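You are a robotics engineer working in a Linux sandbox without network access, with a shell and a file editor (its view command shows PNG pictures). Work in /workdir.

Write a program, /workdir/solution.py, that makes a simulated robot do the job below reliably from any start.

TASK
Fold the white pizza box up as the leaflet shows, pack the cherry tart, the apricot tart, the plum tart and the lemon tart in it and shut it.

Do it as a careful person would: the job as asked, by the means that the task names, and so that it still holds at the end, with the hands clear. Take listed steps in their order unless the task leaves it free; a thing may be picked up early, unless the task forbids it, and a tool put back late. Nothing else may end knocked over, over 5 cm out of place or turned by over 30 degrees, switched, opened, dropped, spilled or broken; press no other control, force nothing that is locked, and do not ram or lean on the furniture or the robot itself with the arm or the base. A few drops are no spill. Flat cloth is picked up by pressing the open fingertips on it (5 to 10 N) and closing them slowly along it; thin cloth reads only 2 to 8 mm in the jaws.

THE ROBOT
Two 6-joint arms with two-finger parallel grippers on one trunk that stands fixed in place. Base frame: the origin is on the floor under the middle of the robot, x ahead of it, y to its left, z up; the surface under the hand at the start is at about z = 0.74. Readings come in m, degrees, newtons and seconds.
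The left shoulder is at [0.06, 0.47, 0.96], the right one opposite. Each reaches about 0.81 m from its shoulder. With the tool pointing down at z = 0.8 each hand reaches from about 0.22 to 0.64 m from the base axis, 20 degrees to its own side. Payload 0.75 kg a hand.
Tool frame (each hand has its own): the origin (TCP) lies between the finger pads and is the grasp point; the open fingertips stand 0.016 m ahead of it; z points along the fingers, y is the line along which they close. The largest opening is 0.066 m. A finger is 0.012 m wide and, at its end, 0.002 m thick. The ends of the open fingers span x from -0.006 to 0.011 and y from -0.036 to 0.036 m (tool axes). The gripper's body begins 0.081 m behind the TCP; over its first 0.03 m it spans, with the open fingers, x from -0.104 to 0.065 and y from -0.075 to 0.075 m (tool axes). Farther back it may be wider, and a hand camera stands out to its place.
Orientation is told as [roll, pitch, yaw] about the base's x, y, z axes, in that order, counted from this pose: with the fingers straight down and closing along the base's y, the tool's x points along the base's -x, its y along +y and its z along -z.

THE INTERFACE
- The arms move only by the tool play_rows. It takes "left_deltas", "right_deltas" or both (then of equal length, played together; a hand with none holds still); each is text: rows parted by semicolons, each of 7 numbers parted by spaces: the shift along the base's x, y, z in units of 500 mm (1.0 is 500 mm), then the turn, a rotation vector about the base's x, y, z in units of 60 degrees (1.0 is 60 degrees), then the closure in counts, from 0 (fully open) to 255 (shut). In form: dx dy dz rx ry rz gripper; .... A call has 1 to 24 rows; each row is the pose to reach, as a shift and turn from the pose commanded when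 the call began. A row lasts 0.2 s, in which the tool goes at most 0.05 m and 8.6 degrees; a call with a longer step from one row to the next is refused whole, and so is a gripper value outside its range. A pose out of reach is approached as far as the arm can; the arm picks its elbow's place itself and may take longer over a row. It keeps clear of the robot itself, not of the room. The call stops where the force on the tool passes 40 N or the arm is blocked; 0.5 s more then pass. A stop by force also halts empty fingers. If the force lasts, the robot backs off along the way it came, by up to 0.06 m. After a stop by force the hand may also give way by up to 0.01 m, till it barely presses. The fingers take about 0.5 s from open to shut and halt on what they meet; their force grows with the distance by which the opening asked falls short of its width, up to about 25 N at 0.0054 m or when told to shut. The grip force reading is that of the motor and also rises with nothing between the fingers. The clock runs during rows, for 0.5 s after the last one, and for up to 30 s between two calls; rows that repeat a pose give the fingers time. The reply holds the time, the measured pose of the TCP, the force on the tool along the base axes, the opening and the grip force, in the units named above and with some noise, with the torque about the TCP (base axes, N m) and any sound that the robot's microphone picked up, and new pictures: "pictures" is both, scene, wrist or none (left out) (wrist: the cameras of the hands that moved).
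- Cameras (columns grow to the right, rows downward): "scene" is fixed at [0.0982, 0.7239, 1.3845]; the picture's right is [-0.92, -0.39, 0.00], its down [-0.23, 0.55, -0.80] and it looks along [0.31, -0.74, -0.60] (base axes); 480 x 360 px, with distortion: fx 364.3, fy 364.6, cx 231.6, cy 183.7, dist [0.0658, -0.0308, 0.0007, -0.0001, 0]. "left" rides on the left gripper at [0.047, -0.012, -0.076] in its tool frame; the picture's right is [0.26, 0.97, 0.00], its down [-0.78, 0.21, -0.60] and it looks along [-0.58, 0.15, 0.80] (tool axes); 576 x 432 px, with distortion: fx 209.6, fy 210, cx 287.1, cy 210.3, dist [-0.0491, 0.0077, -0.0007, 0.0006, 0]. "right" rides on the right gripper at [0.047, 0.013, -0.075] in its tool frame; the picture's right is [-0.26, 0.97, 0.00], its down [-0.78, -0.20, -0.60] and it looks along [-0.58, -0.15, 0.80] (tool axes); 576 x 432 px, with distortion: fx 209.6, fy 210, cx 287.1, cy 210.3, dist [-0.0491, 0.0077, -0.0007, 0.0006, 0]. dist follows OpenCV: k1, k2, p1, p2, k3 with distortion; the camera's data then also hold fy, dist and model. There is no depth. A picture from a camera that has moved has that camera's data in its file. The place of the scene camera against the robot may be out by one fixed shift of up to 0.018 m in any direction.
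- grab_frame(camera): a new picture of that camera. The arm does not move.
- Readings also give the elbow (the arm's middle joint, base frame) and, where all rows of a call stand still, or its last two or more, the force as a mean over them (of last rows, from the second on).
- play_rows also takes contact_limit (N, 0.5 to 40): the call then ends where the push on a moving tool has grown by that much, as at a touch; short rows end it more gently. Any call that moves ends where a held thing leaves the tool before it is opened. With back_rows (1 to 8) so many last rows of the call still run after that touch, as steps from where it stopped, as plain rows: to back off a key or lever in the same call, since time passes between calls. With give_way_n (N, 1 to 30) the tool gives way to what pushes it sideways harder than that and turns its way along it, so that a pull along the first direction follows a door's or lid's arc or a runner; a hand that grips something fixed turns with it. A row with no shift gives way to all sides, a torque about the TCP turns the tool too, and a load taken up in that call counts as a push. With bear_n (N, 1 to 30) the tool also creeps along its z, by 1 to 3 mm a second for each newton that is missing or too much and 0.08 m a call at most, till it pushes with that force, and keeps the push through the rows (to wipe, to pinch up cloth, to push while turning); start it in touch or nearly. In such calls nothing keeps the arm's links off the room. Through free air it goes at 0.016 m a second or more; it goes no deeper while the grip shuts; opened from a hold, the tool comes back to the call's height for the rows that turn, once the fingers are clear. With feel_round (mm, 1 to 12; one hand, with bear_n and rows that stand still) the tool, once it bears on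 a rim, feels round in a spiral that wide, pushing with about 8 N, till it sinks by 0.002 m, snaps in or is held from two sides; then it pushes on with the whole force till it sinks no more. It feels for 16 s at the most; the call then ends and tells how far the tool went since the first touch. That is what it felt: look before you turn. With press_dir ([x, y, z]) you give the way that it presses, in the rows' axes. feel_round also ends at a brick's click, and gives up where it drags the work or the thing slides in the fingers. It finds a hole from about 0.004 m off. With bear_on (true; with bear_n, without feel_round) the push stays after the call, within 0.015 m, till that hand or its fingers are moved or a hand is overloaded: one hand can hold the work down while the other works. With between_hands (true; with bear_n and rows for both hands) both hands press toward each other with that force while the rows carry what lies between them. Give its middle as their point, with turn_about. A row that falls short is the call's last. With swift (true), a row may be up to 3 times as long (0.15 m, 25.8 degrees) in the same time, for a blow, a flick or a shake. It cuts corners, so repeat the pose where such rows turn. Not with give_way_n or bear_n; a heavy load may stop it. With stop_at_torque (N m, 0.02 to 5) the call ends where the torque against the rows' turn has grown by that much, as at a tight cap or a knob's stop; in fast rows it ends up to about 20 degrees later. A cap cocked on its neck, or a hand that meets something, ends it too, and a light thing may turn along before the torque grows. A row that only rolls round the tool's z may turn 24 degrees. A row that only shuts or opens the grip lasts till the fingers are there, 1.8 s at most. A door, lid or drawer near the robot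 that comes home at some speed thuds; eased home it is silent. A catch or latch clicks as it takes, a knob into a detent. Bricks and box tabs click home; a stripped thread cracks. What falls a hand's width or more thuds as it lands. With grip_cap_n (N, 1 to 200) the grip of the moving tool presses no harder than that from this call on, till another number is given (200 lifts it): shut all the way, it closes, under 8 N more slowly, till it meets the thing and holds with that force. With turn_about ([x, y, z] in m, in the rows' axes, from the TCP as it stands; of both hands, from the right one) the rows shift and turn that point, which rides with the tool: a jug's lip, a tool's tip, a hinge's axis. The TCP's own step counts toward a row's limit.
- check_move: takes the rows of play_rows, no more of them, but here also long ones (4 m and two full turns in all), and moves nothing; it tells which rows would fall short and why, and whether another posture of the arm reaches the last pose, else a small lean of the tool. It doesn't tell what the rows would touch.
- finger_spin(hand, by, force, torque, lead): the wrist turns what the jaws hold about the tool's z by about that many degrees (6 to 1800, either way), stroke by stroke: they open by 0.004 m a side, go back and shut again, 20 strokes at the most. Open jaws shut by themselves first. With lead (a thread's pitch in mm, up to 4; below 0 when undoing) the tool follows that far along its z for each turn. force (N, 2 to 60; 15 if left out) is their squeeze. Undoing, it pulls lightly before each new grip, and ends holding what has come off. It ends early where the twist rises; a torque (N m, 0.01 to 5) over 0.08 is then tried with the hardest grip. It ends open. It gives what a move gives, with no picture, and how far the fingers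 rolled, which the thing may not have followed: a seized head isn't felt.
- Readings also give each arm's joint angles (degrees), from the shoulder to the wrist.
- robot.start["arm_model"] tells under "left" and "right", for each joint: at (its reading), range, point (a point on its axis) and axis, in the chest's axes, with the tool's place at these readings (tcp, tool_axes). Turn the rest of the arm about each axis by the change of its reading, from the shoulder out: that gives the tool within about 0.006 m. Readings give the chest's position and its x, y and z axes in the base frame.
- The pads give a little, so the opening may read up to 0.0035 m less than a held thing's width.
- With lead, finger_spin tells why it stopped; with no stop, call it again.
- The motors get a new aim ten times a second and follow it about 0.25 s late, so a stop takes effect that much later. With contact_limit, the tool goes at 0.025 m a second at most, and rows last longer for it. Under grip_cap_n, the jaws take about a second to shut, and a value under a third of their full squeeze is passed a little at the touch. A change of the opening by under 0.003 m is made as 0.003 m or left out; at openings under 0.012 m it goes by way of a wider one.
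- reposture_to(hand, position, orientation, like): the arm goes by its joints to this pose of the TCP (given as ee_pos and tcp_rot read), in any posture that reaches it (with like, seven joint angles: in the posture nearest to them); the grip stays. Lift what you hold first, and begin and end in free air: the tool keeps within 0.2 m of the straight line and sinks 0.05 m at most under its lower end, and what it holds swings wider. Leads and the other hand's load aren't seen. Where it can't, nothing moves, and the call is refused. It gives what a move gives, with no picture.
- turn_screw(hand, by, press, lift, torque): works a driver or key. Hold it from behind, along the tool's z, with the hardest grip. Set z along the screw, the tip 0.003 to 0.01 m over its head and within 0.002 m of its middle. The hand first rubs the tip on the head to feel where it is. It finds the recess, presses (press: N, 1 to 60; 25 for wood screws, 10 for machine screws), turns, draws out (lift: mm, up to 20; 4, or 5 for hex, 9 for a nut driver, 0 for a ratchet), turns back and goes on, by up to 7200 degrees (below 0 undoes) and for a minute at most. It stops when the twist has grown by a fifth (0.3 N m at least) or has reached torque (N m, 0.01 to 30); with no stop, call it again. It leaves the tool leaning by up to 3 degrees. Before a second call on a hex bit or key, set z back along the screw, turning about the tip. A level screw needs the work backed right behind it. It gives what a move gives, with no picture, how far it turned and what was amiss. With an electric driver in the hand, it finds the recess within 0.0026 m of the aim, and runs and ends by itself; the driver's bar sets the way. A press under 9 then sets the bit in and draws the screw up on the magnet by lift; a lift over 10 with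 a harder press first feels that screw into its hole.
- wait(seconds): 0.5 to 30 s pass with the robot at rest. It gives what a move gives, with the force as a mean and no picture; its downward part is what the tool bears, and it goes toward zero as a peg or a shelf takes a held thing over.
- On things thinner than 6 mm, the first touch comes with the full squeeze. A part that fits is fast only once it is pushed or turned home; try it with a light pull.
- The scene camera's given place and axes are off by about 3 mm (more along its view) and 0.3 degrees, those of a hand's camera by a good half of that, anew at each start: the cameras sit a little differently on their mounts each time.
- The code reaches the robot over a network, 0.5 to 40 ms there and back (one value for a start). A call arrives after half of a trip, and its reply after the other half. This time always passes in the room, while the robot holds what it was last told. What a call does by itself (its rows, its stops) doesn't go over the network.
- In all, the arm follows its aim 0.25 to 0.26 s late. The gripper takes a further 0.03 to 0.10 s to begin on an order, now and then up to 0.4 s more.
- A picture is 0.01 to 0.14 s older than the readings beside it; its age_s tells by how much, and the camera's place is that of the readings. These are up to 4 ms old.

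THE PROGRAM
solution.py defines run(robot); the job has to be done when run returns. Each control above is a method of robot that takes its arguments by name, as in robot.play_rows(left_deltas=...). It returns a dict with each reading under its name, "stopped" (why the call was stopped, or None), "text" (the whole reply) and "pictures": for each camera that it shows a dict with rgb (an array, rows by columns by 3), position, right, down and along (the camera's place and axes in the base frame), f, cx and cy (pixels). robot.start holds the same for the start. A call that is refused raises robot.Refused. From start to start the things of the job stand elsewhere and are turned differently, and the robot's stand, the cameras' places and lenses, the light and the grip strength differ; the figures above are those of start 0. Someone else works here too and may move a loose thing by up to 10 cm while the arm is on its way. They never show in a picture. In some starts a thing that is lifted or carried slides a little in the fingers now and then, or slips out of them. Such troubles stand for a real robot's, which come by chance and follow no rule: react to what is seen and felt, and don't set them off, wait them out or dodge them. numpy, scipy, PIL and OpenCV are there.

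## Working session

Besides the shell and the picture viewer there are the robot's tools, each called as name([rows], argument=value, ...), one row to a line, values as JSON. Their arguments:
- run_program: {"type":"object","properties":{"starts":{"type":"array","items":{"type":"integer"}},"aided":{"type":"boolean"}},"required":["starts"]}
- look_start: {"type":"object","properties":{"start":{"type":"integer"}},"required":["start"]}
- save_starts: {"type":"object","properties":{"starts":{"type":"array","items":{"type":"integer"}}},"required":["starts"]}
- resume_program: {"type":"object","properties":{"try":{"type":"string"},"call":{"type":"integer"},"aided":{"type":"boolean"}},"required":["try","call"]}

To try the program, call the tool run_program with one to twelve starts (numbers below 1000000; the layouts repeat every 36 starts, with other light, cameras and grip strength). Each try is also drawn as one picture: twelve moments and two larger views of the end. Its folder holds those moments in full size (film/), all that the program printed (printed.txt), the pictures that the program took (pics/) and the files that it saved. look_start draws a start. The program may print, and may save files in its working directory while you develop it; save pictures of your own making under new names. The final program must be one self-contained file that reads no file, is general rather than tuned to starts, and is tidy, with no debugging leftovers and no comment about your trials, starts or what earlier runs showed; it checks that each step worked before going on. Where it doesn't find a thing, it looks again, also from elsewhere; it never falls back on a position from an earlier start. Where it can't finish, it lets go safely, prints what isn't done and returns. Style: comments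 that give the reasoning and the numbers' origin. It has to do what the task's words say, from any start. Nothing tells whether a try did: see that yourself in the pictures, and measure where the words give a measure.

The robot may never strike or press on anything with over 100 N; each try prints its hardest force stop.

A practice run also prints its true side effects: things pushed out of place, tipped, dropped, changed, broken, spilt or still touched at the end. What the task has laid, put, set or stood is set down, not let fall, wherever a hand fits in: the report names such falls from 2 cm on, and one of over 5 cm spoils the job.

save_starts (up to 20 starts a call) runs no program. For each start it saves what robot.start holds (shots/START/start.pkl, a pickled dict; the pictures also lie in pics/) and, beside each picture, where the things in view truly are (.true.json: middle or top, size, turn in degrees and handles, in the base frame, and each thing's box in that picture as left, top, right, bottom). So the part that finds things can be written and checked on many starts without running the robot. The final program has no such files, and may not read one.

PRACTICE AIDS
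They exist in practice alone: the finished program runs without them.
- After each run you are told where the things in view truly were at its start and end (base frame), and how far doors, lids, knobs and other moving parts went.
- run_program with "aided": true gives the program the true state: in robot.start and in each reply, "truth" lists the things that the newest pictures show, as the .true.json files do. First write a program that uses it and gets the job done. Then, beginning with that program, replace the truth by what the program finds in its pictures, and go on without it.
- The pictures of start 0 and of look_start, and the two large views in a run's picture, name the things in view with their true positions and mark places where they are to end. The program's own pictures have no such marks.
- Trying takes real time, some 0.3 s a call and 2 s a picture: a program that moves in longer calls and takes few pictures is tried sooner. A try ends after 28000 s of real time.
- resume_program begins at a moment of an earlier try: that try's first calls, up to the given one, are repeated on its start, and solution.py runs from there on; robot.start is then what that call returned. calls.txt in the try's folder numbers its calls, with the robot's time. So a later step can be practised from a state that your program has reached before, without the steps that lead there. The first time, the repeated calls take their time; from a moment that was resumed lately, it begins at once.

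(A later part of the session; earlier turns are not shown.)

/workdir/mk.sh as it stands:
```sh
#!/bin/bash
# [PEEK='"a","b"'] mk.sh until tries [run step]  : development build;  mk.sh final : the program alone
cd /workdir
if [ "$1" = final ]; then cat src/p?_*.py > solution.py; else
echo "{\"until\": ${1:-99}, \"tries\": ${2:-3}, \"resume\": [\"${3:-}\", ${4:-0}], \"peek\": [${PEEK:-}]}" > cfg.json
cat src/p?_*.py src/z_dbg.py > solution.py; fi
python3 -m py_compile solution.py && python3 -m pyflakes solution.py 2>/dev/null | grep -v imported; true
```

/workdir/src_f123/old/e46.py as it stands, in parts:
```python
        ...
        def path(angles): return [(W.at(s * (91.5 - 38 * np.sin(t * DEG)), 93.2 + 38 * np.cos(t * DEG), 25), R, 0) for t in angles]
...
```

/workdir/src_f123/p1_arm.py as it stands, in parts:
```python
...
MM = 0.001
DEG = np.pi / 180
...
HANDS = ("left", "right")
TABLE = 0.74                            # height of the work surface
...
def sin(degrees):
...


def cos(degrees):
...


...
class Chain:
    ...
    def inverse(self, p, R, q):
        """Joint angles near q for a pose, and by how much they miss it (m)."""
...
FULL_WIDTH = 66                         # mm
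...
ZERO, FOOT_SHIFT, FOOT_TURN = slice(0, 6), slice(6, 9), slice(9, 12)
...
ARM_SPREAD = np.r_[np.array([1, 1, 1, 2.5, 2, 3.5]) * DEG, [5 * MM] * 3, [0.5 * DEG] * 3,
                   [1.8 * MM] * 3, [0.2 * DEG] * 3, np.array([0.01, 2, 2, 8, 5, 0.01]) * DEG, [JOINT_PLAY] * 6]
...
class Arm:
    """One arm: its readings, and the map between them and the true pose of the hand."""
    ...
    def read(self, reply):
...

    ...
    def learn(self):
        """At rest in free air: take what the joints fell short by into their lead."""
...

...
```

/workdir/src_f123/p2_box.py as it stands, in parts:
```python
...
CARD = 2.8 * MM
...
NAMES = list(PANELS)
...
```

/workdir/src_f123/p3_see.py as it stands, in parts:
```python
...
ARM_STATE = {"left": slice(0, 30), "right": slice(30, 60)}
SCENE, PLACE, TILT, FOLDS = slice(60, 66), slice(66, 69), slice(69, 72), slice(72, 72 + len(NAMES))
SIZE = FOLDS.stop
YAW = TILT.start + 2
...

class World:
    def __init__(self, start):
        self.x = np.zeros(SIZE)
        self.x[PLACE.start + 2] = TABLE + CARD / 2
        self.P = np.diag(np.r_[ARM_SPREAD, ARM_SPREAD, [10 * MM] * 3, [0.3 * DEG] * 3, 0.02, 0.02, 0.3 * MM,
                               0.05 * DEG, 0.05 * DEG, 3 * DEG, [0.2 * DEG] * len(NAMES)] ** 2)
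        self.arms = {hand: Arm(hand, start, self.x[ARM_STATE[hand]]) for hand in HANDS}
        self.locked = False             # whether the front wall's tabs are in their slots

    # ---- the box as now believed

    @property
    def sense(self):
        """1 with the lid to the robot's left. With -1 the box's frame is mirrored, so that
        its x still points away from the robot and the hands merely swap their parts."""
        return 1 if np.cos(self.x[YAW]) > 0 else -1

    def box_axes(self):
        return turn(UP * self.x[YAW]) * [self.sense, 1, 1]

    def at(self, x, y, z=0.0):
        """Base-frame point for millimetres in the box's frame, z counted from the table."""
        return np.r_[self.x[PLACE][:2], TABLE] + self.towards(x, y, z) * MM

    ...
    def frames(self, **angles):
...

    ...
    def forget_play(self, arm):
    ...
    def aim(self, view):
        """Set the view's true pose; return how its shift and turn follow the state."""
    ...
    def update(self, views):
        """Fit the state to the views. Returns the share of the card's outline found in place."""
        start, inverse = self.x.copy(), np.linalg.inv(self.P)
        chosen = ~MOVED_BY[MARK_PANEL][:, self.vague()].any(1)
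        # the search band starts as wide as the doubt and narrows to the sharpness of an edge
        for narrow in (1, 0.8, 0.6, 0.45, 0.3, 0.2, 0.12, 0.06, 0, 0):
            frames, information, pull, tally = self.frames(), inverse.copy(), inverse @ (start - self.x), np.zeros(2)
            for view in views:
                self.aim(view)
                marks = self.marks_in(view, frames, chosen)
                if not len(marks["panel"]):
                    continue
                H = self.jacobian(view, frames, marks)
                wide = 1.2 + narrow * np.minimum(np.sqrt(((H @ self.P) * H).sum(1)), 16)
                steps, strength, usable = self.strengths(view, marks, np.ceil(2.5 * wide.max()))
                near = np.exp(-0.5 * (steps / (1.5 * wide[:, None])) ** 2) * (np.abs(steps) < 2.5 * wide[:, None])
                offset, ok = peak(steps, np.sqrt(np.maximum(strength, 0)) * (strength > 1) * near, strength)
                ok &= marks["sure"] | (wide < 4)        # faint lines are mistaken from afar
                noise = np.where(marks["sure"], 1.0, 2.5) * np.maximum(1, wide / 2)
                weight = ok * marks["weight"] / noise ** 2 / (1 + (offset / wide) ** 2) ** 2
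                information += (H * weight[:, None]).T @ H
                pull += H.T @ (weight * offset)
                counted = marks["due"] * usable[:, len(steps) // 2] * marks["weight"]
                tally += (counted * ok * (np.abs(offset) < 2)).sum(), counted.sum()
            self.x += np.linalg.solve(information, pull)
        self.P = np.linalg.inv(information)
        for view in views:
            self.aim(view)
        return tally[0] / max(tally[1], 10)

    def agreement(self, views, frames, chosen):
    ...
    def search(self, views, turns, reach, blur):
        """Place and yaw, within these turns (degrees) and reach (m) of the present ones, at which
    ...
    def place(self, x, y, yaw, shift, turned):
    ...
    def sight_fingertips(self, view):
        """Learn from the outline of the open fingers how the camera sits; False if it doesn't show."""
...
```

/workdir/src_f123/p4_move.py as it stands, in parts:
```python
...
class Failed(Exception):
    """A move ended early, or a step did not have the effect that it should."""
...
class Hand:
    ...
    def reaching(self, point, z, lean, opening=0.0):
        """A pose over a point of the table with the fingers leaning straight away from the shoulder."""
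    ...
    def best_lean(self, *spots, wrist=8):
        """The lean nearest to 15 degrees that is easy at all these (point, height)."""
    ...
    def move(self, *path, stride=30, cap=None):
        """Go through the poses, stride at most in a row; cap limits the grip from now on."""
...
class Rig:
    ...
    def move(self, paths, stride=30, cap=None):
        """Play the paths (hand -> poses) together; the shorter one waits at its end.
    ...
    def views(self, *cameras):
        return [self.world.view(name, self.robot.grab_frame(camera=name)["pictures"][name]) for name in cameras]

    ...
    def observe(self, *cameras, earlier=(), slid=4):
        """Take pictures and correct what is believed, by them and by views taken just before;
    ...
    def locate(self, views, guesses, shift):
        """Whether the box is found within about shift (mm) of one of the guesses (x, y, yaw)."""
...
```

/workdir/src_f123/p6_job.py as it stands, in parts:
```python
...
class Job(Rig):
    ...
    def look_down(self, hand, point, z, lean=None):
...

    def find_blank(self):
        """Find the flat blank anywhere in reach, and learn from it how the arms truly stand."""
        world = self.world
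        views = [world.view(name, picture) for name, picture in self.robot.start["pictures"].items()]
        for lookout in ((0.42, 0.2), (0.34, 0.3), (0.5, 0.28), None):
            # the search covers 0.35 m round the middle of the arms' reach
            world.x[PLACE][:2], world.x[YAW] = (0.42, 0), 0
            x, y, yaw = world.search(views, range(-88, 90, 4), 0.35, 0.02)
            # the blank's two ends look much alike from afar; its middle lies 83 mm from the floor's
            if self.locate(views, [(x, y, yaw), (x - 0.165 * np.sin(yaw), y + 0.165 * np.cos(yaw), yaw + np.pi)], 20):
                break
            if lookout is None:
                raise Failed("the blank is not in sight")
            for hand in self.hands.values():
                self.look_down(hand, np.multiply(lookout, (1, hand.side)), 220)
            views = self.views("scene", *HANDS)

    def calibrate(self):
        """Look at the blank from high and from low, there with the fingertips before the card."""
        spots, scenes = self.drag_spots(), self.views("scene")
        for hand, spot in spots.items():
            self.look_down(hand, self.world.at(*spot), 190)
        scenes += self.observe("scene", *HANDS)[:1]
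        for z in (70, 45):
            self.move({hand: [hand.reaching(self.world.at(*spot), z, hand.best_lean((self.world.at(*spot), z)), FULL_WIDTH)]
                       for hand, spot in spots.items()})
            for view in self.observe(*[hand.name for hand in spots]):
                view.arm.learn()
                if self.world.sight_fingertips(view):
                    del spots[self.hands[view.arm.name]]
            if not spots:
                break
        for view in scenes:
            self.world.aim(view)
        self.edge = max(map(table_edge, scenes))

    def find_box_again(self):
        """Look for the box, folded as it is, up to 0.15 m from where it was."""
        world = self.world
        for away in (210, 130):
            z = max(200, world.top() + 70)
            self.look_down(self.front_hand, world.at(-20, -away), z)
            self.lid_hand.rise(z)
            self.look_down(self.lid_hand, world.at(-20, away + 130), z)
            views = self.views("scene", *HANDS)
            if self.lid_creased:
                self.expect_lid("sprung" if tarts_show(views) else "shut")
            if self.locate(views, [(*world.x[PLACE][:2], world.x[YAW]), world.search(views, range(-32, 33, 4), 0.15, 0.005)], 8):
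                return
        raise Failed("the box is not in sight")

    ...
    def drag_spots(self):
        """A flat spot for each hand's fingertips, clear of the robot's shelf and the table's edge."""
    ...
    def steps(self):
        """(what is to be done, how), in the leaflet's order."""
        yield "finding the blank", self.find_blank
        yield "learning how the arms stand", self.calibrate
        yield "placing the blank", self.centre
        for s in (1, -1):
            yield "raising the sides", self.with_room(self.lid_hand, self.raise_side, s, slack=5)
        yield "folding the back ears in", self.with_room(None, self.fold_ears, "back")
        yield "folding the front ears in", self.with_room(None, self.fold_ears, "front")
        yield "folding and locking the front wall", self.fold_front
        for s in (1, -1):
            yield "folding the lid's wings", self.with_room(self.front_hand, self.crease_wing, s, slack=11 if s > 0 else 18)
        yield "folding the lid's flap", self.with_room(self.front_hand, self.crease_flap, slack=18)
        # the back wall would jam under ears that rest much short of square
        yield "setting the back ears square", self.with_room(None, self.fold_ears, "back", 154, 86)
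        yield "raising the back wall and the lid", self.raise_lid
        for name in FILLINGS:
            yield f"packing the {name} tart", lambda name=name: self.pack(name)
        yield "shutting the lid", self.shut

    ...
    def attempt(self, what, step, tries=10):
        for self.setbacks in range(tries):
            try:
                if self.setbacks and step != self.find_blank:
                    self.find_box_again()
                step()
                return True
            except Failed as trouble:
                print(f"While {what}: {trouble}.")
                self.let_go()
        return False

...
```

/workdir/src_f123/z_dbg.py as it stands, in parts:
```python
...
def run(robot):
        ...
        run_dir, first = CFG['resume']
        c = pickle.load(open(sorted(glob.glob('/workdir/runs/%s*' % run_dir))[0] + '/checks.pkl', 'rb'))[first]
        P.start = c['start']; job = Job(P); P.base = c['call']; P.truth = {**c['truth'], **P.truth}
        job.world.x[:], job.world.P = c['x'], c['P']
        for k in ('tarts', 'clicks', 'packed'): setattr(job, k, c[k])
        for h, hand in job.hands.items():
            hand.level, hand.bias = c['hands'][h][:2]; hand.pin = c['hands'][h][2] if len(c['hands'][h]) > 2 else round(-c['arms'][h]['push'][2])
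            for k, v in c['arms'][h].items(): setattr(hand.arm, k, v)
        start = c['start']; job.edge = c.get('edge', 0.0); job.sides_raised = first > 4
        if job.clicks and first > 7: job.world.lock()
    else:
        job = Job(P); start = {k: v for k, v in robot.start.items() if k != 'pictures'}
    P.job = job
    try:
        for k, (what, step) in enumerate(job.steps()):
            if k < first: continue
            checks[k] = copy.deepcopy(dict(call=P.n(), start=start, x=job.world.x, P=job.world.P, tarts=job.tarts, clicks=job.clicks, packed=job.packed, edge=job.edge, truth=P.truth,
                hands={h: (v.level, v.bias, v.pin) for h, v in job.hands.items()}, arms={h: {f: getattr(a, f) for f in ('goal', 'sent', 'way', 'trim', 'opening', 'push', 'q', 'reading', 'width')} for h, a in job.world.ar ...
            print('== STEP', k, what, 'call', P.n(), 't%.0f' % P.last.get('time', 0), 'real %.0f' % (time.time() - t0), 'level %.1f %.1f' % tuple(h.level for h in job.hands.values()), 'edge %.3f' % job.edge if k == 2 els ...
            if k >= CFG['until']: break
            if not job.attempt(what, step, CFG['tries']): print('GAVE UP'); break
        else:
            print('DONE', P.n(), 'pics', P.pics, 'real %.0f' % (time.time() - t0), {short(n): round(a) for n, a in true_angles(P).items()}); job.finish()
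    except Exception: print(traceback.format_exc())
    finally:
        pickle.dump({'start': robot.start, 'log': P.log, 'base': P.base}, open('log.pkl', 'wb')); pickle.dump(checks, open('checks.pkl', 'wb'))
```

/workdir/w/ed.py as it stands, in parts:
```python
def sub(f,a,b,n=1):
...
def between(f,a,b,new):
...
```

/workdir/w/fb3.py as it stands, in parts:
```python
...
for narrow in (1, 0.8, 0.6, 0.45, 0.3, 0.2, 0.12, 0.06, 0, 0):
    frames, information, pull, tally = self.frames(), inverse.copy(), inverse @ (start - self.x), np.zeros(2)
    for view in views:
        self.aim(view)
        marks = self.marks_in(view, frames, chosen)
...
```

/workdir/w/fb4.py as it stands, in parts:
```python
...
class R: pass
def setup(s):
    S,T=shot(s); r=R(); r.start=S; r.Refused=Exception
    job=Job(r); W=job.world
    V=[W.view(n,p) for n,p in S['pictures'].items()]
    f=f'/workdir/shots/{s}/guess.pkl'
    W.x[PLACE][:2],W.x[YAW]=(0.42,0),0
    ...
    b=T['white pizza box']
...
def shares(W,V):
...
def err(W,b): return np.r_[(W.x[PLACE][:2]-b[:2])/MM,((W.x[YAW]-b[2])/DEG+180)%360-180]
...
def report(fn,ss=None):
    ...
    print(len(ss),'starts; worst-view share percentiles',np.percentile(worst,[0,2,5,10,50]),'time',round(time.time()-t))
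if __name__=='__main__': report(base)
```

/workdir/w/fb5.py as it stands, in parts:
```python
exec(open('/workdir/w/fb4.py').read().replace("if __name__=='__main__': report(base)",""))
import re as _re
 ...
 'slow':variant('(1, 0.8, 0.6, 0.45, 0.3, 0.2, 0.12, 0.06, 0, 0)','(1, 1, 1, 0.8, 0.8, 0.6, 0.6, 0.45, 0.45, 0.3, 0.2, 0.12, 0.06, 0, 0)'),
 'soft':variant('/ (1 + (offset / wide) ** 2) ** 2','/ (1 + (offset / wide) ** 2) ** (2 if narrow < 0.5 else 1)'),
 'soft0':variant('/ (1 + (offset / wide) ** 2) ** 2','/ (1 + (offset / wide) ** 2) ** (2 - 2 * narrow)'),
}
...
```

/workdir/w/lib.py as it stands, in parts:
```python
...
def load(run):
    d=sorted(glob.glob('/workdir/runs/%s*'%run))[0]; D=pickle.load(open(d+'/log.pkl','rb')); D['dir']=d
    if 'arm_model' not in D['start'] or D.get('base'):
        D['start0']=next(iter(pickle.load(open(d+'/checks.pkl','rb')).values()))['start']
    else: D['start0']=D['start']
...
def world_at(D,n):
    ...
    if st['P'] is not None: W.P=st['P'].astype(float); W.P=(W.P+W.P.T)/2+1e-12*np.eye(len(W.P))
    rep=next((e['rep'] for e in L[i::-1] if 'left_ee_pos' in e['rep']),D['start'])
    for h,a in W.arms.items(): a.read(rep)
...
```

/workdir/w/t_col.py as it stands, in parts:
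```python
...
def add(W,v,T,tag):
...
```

```bash
cd /workdir && cat w/ed.py; sed -n 30,174p src/p4_move.py
```

```text
def sub(f,a,b,n=1):
    f='/workdir/src/'+[x for x in __import__('os').listdir('/workdir/src') if x.startswith(f)][0]
    s=open(f).read(); assert s.count(a)>=1,(f,a)
    assert n==0 or s.count(a)==1,('ambiguous',f,a)
    open(f,'w').write(s.replace(a,b))
def between(f,a,b,new):
    f='/workdir/src/'+[x for x in __import__('os').listdir('/workdir/src') if x.startswith(f)][0]
    s=open(f).read(); i=s.index(a); j=s.index(b,i+1) if b else len(s); open(f,'w').write(s[:i]+new+s[j:])
    def opened(self, mm):
        return self._replace(opening=mm)

    def pressing(self, newtons):
        return self._replace(push=-UP * newtons)


USUAL = np.array([45, 35, 90, 0, 50, 30]) * DEG     # elbow up, wrist unflipped, for either arm
FULL_GRIP = 200                                     # lifts the cap on the grip
FITTING = 0.6       # share of the outline in place: a right fit gives about 0.9, a wrong one under 0.5


def frame(z, y):
    """Tool axes with z as given and y as near to the given one as can be."""
    z = unit(z)
    y = unit(y - z * np.dot(y, z))
    return np.column_stack([np.cross(y, z), y, z])


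def between(a, b, t):
    return a[0] + (b[0] - a[0]) * t, turn(turn_of(b[1] @ a[1].T) * t) @ a[1]


def steps_apart(a, b, stride, swing):
    return max(np.linalg.norm(b[0] - a[0]) / stride, np.linalg.norm(turn_of(b[1] @ a[1].T)) / swing)


class Hand:
    """The moves of one hand. Lengths are in millimetres, angles in degrees."""

    def __init__(self, rig, name):
        self.rig, self.name, self.world, self.arm = rig, name, rig.world, rig.world.arms[name]
        self.side = 1 if name == "left" else -1
        self.level = 0.0                # how much too high the fingertips read, found by touch
        self.bias = np.zeros(3)         # see guide
        self.pin = 0                    # N with which it pins the box to the table
        self.tart = None                # name of the tart that it holds

    @property
    def width(self):
        return self.arm.width / MM

    @property
    def height(self):
        return (self.arm.tip_pose()[0][2] - TABLE) / MM - self.level

    def here(self):
        return Pose(*self.arm.tip_pose(), self.arm.opening)

    def pose(self, x, y, z, lean=0.0, opening=0.0, crosswise=False):
        """A pose in the box's frame; with a lean the fingers point toward the lid's end.

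        The jaws close along y, or crosswise along x with the camera on the hand's own side.
        """
        world = self.world
        across = world.towards(self.side, 0) if crosswise else world.towards(0, world.sense)
        return Pose(world.at(x, y, z + self.level), frame(world.towards(0, sin(lean), -cos(lean)), across), opening)

    def reaching(self, point, z, lean, opening=0.0):
        """A pose over a point of the table with the fingers leaning straight away from the shoulder."""
        away = unit(np.r_[point[:2] - self.arm.chain.point[0][:2], 0])
        return Pose(np.r_[point[:2], TABLE + (z + self.level) * MM],
                    frame(away * sin(lean) - UP * cos(lean), np.cross(UP, away)), opening)

    def posture(self, pose):
        """Joint angles for a pose, as near to the usual ones as can be; None if out of reach."""
        solutions = [self.arm.joints_for(pose.tip, pose.axes, USUAL + [0, 0, 0, 0, 0, roll * DEG]) for roll in (0, -90, 90)]
        return min((q for q, miss in solutions if miss < MM), key=lambda q: np.abs(q - USUAL).sum(), default=None)

    def ease(self, pose, wrist=8):
        """Degrees to spare from a stretched elbow, where the joints' friction alone reads as
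        40 N, and from a straight wrist, where the arm can't follow a row."""
        q = self.posture(pose)
        return -90 if q is None else min(q[2] / DEG - 55, q[4] / DEG - wrist, 6)

    def best_lean(self, *spots, wrist=8):
        """The lean nearest to 15 degrees that is easy at all these (point, height)."""
        return max((15, 20, 10, 26, 4, 32, 38, 45), key=lambda lean: min(self.ease(self.reaching(*spot, lean), wrist) for spot in spots))

    def track(self, path, stride):
        """(joint angles, opening, push) for each row along straight lines through the poses."""
        arm = self.arm
        q, last, rows = arm.goal, Pose(*arm.tip_pose(arm.goal), push=arm.push), []
        for pose in path:
            change = pose.push - last.push
            parts = int(max(steps_apart(last, pose, stride * MM, min(6, 0.7 * stride) * DEG), np.linalg.norm(change) / 6)) + 1
            for k in range(1, parts + 1):
                q, miss = arm.joints_for(*between(last, pose, k / parts), q)
                if miss > MM:
                    raise Failed(f"a pose is out of the {self.name} hand's reach")
                rows.append((q, pose.opening, last.push + change * k / parts))
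            last = pose
        return rows

    def move(self, *path, stride=30, cap=None):
        """Go through the poses, stride at most in a row; cap limits the grip from now on."""
        self.rig.move({self: path}, stride, cap)

    def arrive(self, *path, stride=30):
        """Move through free air, and take what the joints fell short by into their lead."""
        self.move(*path, stride=stride)
        self.arm.learn()
        self.bias = np.zeros(3)

    def guide(self, *path, stride=8, gain=(0.6, 0.5)):
        """Move against the card's spring. What the hand misses its aim by, level and upright,
        goes into its next move with these gains."""
        self.move(*[pose.shifted(self.bias) for pose in path], stride=stride)
        self.bias = self.bias + (path[-1].tip - self.here().tip) * np.repeat(gain, (2, 1))

    def rise(self, z):
        """Straight up, or drawing in toward the shoulder where the arm would stretch."""
        if self.height < z - 15:
            above = self.here().raised(z - self.height)
            inward = unit(np.r_[self.arm.chain.point[0][:2] - above.tip[:2], 0])
            for way in range(0, 101, 20):
                pose = above.shifted(inward * way * MM)
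                q, miss = self.arm.joints_for(pose.tip, pose.axes, self.arm.q)
                if miss < MM and q[2] > min(self.arm.q[2], 45 * DEG):
                    break
            self.move(pose)

    def fly(self, pose):
        """Go by the joints to a pose high up; afterwards the commanded pose is known exactly.
        The robot finds no way while the hands are close, so then they draw apart first."""
        self.rise(min(110, (pose.tip[2] - TABLE) / MM))
        for _ in range(2):
            try:
                return self.reposture(pose)
            except Refusal:
                for hand in self.rig.hands.values():
                    if not hand.pin:
                        hand.rise(self.world.top() + 40)
                        hand.move(hand.here().raised(15).shifted(np.array([0, hand.side * 0.05, 0])))
        self.reposture(pose)

    def reposture(self, pose):
        self.world.forget_play(self.arm)
        arm, q = self.arm, self.posture(pose)
        if q is None:
            raise Failed(f"a pose is out of the {self.name} hand's reach")
        way = np.clip((q - arm.q) / (0.3 * DEG), -1, 1)
        p, R = arm.chain.forward(q + arm.lead(q, way))[:2]
        reply = self.rig.call("reposture_to", hand=self.name, position=p.tolist(), like=np.degrees(np.insert(q, 2, 0)).tolist(),
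                              orientation=Rotation.from_matrix(R @ DOWNWARD).as_euler("xyz", degrees=True).tolist())
```

```bash
cd /workdir && python3 - <<'E'
exec(open('w/ed.py').read())
between('p3','class World:\n','    # ---- the box as now believed','''class World:
    def __init__(self, start):
        self.x = np.zeros(SIZE)
        self.arms = {hand: Arm(hand, start, self.x[ARM_STATE[hand]]) for hand in HANDS}
        self.locked = False             # whether the front wall's tabs are in their slots
        self.forget()

    def forget(self):
        """Go back to what is known before any picture: a flat blank, in the middle of the arms' reach."""
        self.calibrated = False
        self.x[:] = 0
        self.x[PLACE] = 0.42, 0, TABLE + CARD / 2
        self.P = np.diag(np.r_[ARM_SPREAD, ARM_SPREAD, [10 * MM] * 3, [0.3 * DEG] * 3, 0.02, 0.02, 0.3 * MM,
                               0.05 * DEG, 0.05 * DEG, 3 * DEG, [0.2 * DEG] * len(NAMES)] ** 2)

''')
sub('p3','''        """Fit the state to the views. Returns the share of the card's outline found in place."""''',
'''        """Fit the state to the views. Returns the share of the card's outline found in place.

        Until the arms are calibrated, an edge that is found far off is as likely right as a near
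        one, and one arm may fit the wrong edges unnoticed; so then its share alone counts too.
        """''')
sub('p3','''            frames, information, pull, tally = self.frames(), inverse.copy(), inverse @ (start - self.x), np.zeros(2)
            for view in views:
''','''            frames, information, pull = self.frames(), inverse.copy(), inverse @ (start - self.x)
            found, due = np.zeros((2, len(views)))
            distrust = 2 if self.calibrated else 2 - 2 * narrow
            for k, view in enumerate(views):
''')
sub('p3','(1 + (offset / wide) ** 2) ** 2\n','(1 + (offset / wide) ** 2) ** distrust\n')
sub('p3','''                tally += (counted * ok * (np.abs(offset) < 2)).sum(), counted.sum()
''','''                found[k], due[k] = (counted * ok * (np.abs(offset) < 2)).sum(), counted.sum()
''')
sub('p3','''        return tally[0] / max(tally[1], 10)
''','''        alone = [(found[k] + 5) / (due[k] + 5) for k, view in enumerate(views) if view.arm and not self.calibrated]
        return min([found.sum() / max(due.sum(), 10), *alone])
''')
between('p6','    def find_blank(self):','    def find_box_again','''    def find_blank(self):
        """Find the flat blank anywhere in reach. A try that has failed may have taught something
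        wrong, so the next one begins from nothing, and from other lookouts."""
        world = self.world
        world.forget()
        self.tarts.clear()
        if self.setbacks:
            x, y = ((0.5, 0.28), (0.42, 0.2), (0.34, 0.3))[self.setbacks % 3]
            for hand in self.hands.values():
                self.look_down(hand, np.array([x, y * hand.side]), 220 + 4 * self.setbacks)
        views = self.views("scene", *HANDS)
        x, y, yaw = world.search(views, range(-88, 90, 4), 0.35, 0.02)
        # the blank's two ends look much alike from afar; its middle lies 83 mm from the floor's
        if not self.locate(views, [(x, y, yaw), (x - 0.165 * np.sin(yaw), y + 0.165 * np.cos(yaw), yaw + np.pi)], 20):
            raise Failed("the blank is not made out")
        return views

    def calibrate(self):
        """Look at the blank from high and from low, there with the fingertips before the card."""
        scenes, spots = self.find_blank()[:1], self.drag_spots()
        for hand, spot in spots.items():
            self.look_down(hand, self.world.at(*spot), 190)
        scenes += self.observe("scene", *HANDS)[:1]
        for z in (70, 45):
            self.move({hand: [hand.reaching(self.world.at(*spot), z, hand.best_lean((self.world.at(*spot), z)), FULL_WIDTH)]
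                       for hand, spot in spots.items()})
            for view in self.observe(*[hand.name for hand in spots]):
                view.arm.learn()
                if self.world.sight_fingertips(view):
                    del spots[self.hands[view.arm.name]]
            if not spots:
                break
        for view in scenes:
            self.world.aim(view)
        self.edge = max(map(table_edge, scenes))
        self.world.calibrated = True

''')
sub('p6','''        yield "finding the blank", self.find_blank
        yield "learning how the arms stand", self.calibrate
''','''        yield "finding the blank and learning how the arms stand", self.calibrate
''')
sub('p6','if self.setbacks and step != self.find_blank:','if self.setbacks and self.world.calibrated:')
sub('z_','job.sides_raised = first > 4','job.sides_raised = first > 3; job.world.calibrated = True')
sub('z_','if job.clicks and first > 7','if job.clicks and first > 6')
sub('z_',"if k == 2 else","if k == 1 else")
E
sed -i 's/W.x\[:\]=st\[.x.\]/W.x[:]=st["x"]; W.calibrated=True/' w/lib.py
python3 w/fb4.py
cat > w/fb6.py <<'E'
exec(open('/workdir/w/fb4.py').read().replace("if __name__=='__main__': report(base)",""))
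# replay of calibrate's looks from development logs, with the present code
def one(d):
    D=pickle.load(open(d+'/log.pkl','rb'))
    if D.get('base') or 'arm_model' not in D['start']: return None
    S=D['start']; r=R(); r.start=S; r.Refused=Exception; job=Job(r); W=job.world
    V=[W.view(n,p) for n,p in S['pictures'].items()]
    st=D['log'][0]['state']['x']; job.locate(V,[(st[PLACE][0]+.008,st[PLACE][1]-.006,st[YAW]+.02)],20)
    out=[]; V=[]; f=World.fit
    def fit(self,views):
        q=f(self,views); out.append(round(float(q),2)); return q
    World.fit=fit
    try:
        for k,e in enumerate(D['log'][1:]+[dict(name='x',rep={},tag='')]):
            if e['name']=='grab_frame':
                V+=[W.view(n,p) for n,p in e['rep']['pictures'].items()]; continue
            if V:
                try: job.observe(earlier=V)
                except Failed: out.append('FAILED')
                out.append('|')
                if len(V)<3:
                    for v in V: W.sight_fingertips(v)
                    break
                V=[]
            if e['name']=='reposture_to': W.forget_play(W.arms[e['args']['hand']])
            if 'left_ee_pos' in e['rep']:
                for a in W.arms.values(): a.read(e['rep'])
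    finally: World.fit=f
    return d.split('/')[-1],out
if __name__=='__main__':
    from multiprocessing import Pool
    ds=[os.path.dirname(f) for f in sorted(glob.glob('/workdir/runs/1[0-2]*/log.pkl'))]
    with Pool(2) as p: res=[r for r in p.map(one,ds) if r]
    firsts=[]
    for n,o in res:
        if len(o)>4: print(n,*o)
        firsts.append([x for x in o if not isinstance(x,str)][-1])
    print(len(res),np.percentile(firsts,[0,5,50]))
E
python3 w/fb6.py
```

```text
17 False [ 48. 104.  12.] 0.17/51 0.02/80 0.00/82
25 True [-0.76 -2.08  0.04] 0.93/25 1.00/57 0.80/101
52 True [ 2.06 -5.13  0.1 ] 0.79/68 1.00/66 0.85/84
1024 True [ 0.12 -4.86  0.15] 1.00/43 1.00/53 0.80/102
1032 True [ 2.24 -3.83 -0.85] 0.89/69 1.00/64 0.85/79
1060 True [ 1.07 -7.77  1.02] 0.81/25 1.00/69 1.00/65
117 starts; worst-view share percentiles [0.   0.8  0.85 0.9  1.  ] time 78
104_start17 0.21 0.23 0.21 0.2 0.24 0.15 FAILED | 0.15 0.16 0.16 0.17 0.16 0.16 FAILED |
104_start25 0.78 0.78 0.78 0.78 0.78 0.79 | 0.81 0.81 0.81 0.81 0.81 0.81 |
105_start17 0.21 0.21 0.21 0.24 0.22 0.24 FAILED | 0.16 0.17 0.16 0.17 0.16 0.16 FAILED |
106_start17 0.22 0.23 0.2 0.22 0.23 0.24 FAILED | 0.17 0.17 0.15 0.16 0.15 0.16 FAILED |
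106_start25 0.81 0.81 0.8 0.81 0.81 0.8 | 0.84 0.83 0.83 0.83 0.83 0.83 |
110_start17 0.23 0.21 0.21 0.22 0.22 0.24 FAILED | 0.16 0.15 0.16 0.15 0.17 0.17 FAILED |
111_start17 0.2 0.22 0.22 0.22 0.22 0.24 FAILED | 0.15 0.15 0.15 0.15 0.19 0.15 FAILED |
117_start16 0.8 0.8 0.8 0.8 0.8 0.8 | 0.94 |
117_start30 0.83 0.83 0.83 0.83 0.83 0.83 | 0.86 |
119_start16 0.79 0.79 0.79 0.79 0.79 0.79 | 0.95 |
119_start30 0.82 0.82 0.82 0.82 0.82 0.82 | 0.84 |
121_start16 0.78 0.78 0.78 0.78 0.78 0.78 | 0.94 |
121_start30 0.8 0.83 0.82 0.8 0.82 0.82 | 0.85 |
122_start16 0.8 0.8 0.8 0.8 0.8 0.8 | 0.94 |
122_start30 0.83 0.83 0.83 0.83 0.83 0.83 | 0.85 |
54 [0.15 0.16 0.95]
```

```bash
cd /workdir && python3 - <<'E'
exec(open('/workdir/w/fb4.py').read().replace("if __name__=='__main__': report(base)",""))
for s in (17,1025,1061):
  for cal in (True,False):
    job,W,V,(x,y,yaw),b=setup(s); W.calibrated=cal
    x0,P0=W.x.copy(),W.P.copy()
    for g in [(x,y,yaw),(x-0.165*np.sin(yaw),y+0.165*np.cos(yaw),yaw+np.pi)]:
        W.x[:],W.P=x0,P0.copy(); W.place(*g,20,3); e0=err(W,b); q=W.update(V)
        print(s,cal,e0,round(q,2),err(W,b),' '.join('%.2f/%d'%x for x in shares(W,V)))
E
grep -m6 -n "q0\.\|q1\.\|STEP" runs/111_start17/out.txt | cut -c1-160
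```

```text
17 True [ 5. -6.  0.] 0.97 [-0.5  -4.39 -0.12] 0.93/59 1.00/57 1.00/47
17 True [  39.31  155.39 -180.  ] 0.4 [  64.95  154.38 -179.87] 0.49/58 0.24/103 0.56/63
17 False [ 5. -6.  0.] 0.28 [7.58 4.05 0.02] 0.93/59 0.29/112 1.00/47
17 False [  39.31  155.39 -180.  ] 0.35 [  66.93  154.29 -179.99] 0.49/59 0.32/102 0.59/62
1025 True [-1.  0.  0.] 1.0 [-4.69 -5.47 -0.21] 1.00/43 1.00/44 1.00/79
1025 True [  33.31  161.39 -180.  ] 0.47 [ 42.72 173.73 177.83] 0.43/37 0.66/37 0.41/84
1025 False [-1.  0.  0.] 1.0 [-4.68 -5.47 -0.21] 1.00/43 1.00/44 1.00/79
1025 False [  33.31  161.39 -180.  ] 0.43 [ 43.6  176.3  177.58] 0.44/37 0.72/34 0.36/84
1061 True [ 8. 15.  0.] 1.0 [-2.95 -2.22 -0.05] 1.00/36 1.00/44 1.00/66
1061 True [  42.31  176.39 -180.  ] 0.56 [  46.63  172.77 -178.09] 0.63/32 0.65/36 0.47/79
1061 False [ 8. 15.  0.] 1.0 [-2.95 -2.22 -0.05] 1.00/36 1.00/44 1.00/66
1061 False [  42.31  176.39 -180.  ] 0.48 [  41.58  168.55 -178.31] 0.64/32 0.80/35 0.44/80
1:== STEP 0 finding the blank call 0 t0 real 0 level 0.0 0.0 
2:0    srl q0.97 box 372 -108 -12.1 err -0.5 -4.4 -0.1 play 0.05
3:0    srl q0.40 box 437 50 168.1 err 65.0 154.4 -179.9 play 0.15
4:== STEP 1 learning how the arms stand call 0 t0 real 4 level 0.0 0.0 
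5:8   calibrate/observe slr q1.00 box 370 -108 -12.1 err -1.6 -3.6 -0.1 play 0.07
6:11   calibrate/observe lr q1.00 box 371 -107 -12.2 err -1.2 -3.2 -0.2 play 0.09
```

```bash
cd /workdir && python3 - <<'E'
exec(open('w/ed.py').read())
sub('p3','''        Until the arms are calibrated, an edge that is found far off is as likely right as a near
        one, and one arm may fit the wrong edges unnoticed; so then its share alone counts too.
''','''        An arm that isn't calibrated yet may fit the wrong edges while the other views fit
        well, so then its own share counts too.
''')
sub('p3','''            distrust = 2 if self.calibrated else 2 - 2 * narrow
''','')
sub('p3','(1 + (offset / wide) ** 2) ** distrust\n','(1 + (offset / wide) ** 2) ** 2\n')
sub('p6','''        # the blank's two ends look much alike from afar; its middle lies 83 mm from the floor's
        if not self.locate(views, [(x, y, yaw), (x - 0.165 * np.sin(yaw), y + 0.165 * np.cos(yaw), yaw + np.pi)], 20):
''','''        # The blank's two ends look much alike from afar; its middle lies 83 mm from the floor's.
        # The hands' views are still up to 6 degrees out, so the fit is begun from all round.
        ends = (x, y, yaw), (x - 0.165 * np.sin(yaw), y + 0.165 * np.cos(yaw), yaw + np.pi)
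        around = [(0, 0, 0)] + [(0.02 * cos(angle), 0.02 * sin(angle), 0) for angle in range(0, 360, 60)]
        if not self.locate(views, [np.add(end, shift) for shift in around for end in ends], 20):
''')
E
cat > w/fb5.py <<'E'
exec(open('/workdir/w/fb4.py').read().replace("if __name__=='__main__': report(base)",""))
def go(s,seed=0):
    job,W,V,g,b=setup(s)
    job.views=lambda *c:V; W.search=lambda *a:g
    f=W.forget
    def forget():
        f()
        if seed:
            r=np.random.default_rng(seed*7919+s)
            for h in HANDS: W.x[ARM_STATE[h]][ZERO]=r.normal(size=6)*ARM_SPREAD[ZERO]*0.8
    W.forget=forget
    try: job.find_blank(); ok=True
    except Failed: ok=False
    return s,ok,err(W,b),shares(W,V)
def stress(a):
    s,ok,e,sh=go(*a); return ok,min(x for x,n in sh if n>5),np.abs(e).max()
if __name__=='__main__':
    from multiprocessing import Pool
    ss=[52,1024,1060,16,1032,25,17]+list(range(1000,1011))
    with Pool(2) as p: r=np.array(p.map(stress,[(s,k) for s in ss for k in range(5)]))
    print('refused',(r[:,0]==0).sum(),'wrongly taken',((r[:,0]==1)&((r[:,1]<0.7)|(r[:,2]>20))).sum(),'of',len(r),flush=True)
    report(go)
E
python3 w/fb5.py
```

```text
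refused 1 wrongly taken 0 of 90
25 True [-2.62 -2.11  0.03] 0.93/25 1.00/57 0.80/101
52 True [ 0.32 -5.14  0.08] 0.79/68 1.00/66 0.85/84
Still running in the background as job /tmp/bash_jobs.1000/87b02c4b2af6 (pid 18934).
```

```bash
cd /workdir && cat /tmp/bash_jobs.1000/87b02c4b2af6/stdout; sed -i 's/st=D\[.log.\]\[0\]\[.state.\]\[.x.\]; job.locate(V,\[(st\[PLACE\]\[0\]+.008,st\[PLACE\]\[1\]-.006,st\[YAW\]+.02)\],20)/st=D["log"][0]["state"]["x"]; job.views=lambda *c:V if len(c)==3 else []; W.search=lambda *a:(st[PLACE][0]+.008,st[PLACE][1]-.006,st[YAW]+.02); job.find_blank()/' w/fb6.py; python3 w/fb6.py | tail -12
```

```text
refused 1 wrongly taken 0 of 90
25 True [-2.62 -2.11  0.03] 0.93/25 1.00/57 0.80/101
52 True [ 0.32 -5.14  0.08] 0.79/68 1.00/66 0.85/84
1024 True [-1.61 -4.86  0.16] 1.00/43 1.00/53 0.80/102
1032 True [ 1.56 -2.83 -0.84] 0.89/69 1.00/64 0.85/79
117 starts; worst-view share percentiles [0.79 0.82 0.88 0.93 1.  ] time 455
104_start25 0.77 0.78 0.78 0.78 0.78 0.78 | 0.81 0.81 0.81 0.81 0.81 0.81 |
106_start25 0.79 0.8 0.8 0.8 0.8 0.8 | 0.83 0.84 0.84 0.84 0.84 0.84 |
117_start16 0.8 0.8 0.8 0.8 0.8 0.8 | 0.94 |
117_start30 0.8 0.82 0.8 0.8 0.8 0.8 | 0.86 |
119_start16 0.79 0.79 0.79 0.79 0.79 0.79 | 0.95 |
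119_start30 0.79 0.8 0.79 0.79 0.79 0.79 | 0.84 |
121_start16 0.78 0.78 0.78 0.78 0.78 0.78 | 0.94 |
121_start30 0.79 0.79 0.79 0.79 0.79 0.79 | 0.85 |
122_start16 0.8 0.8 0.8 0.8 0.8 0.8 | 0.94 |
122_start30 0.8 0.8 0.8 0.8 0.8 0.8 | 0.86 |
54 [0.81 0.85 0.98]
```

```bash
cd /workdir
./mk.sh 99 10; cat w/sum.sh; python3 - <<'E'
import glob,os,cv2,numpy as np
rows=[]
for s in (56,58):
    fs=sorted(glob.glob(f'/workdir/runs/123_start{s}/pics/*_right.png'),key=lambda f:int(os.path.basename(f).split('_')[0]))[-7:-1]
    rows.append(np.hstack([cv2.resize(cv2.imread(f),(240,180),interpolation=cv2.INTER_AREA) for f in fs]))
cv2.imwrite('/workdir/w/t.png',np.vstack(rows))
E
```

```text
#!/bin/bash
# sum.sh RUN : troubles and ends of all tries of a run
cd /workdir; for d in runs/$1*; do echo "## $d"; grep -E "While|DONE|GAVE|Error|STOPPED|REFUSED" $d/out.txt | grep -v "left the tool\|While.*force on the tool" | sed "s/stopped in row//; s/the force on the tool passed its limit at/F/; s/(the readings.*//; s/'side-'.*//" | cut -c1-140 | uniq -c | head -${2:-12}; done
```

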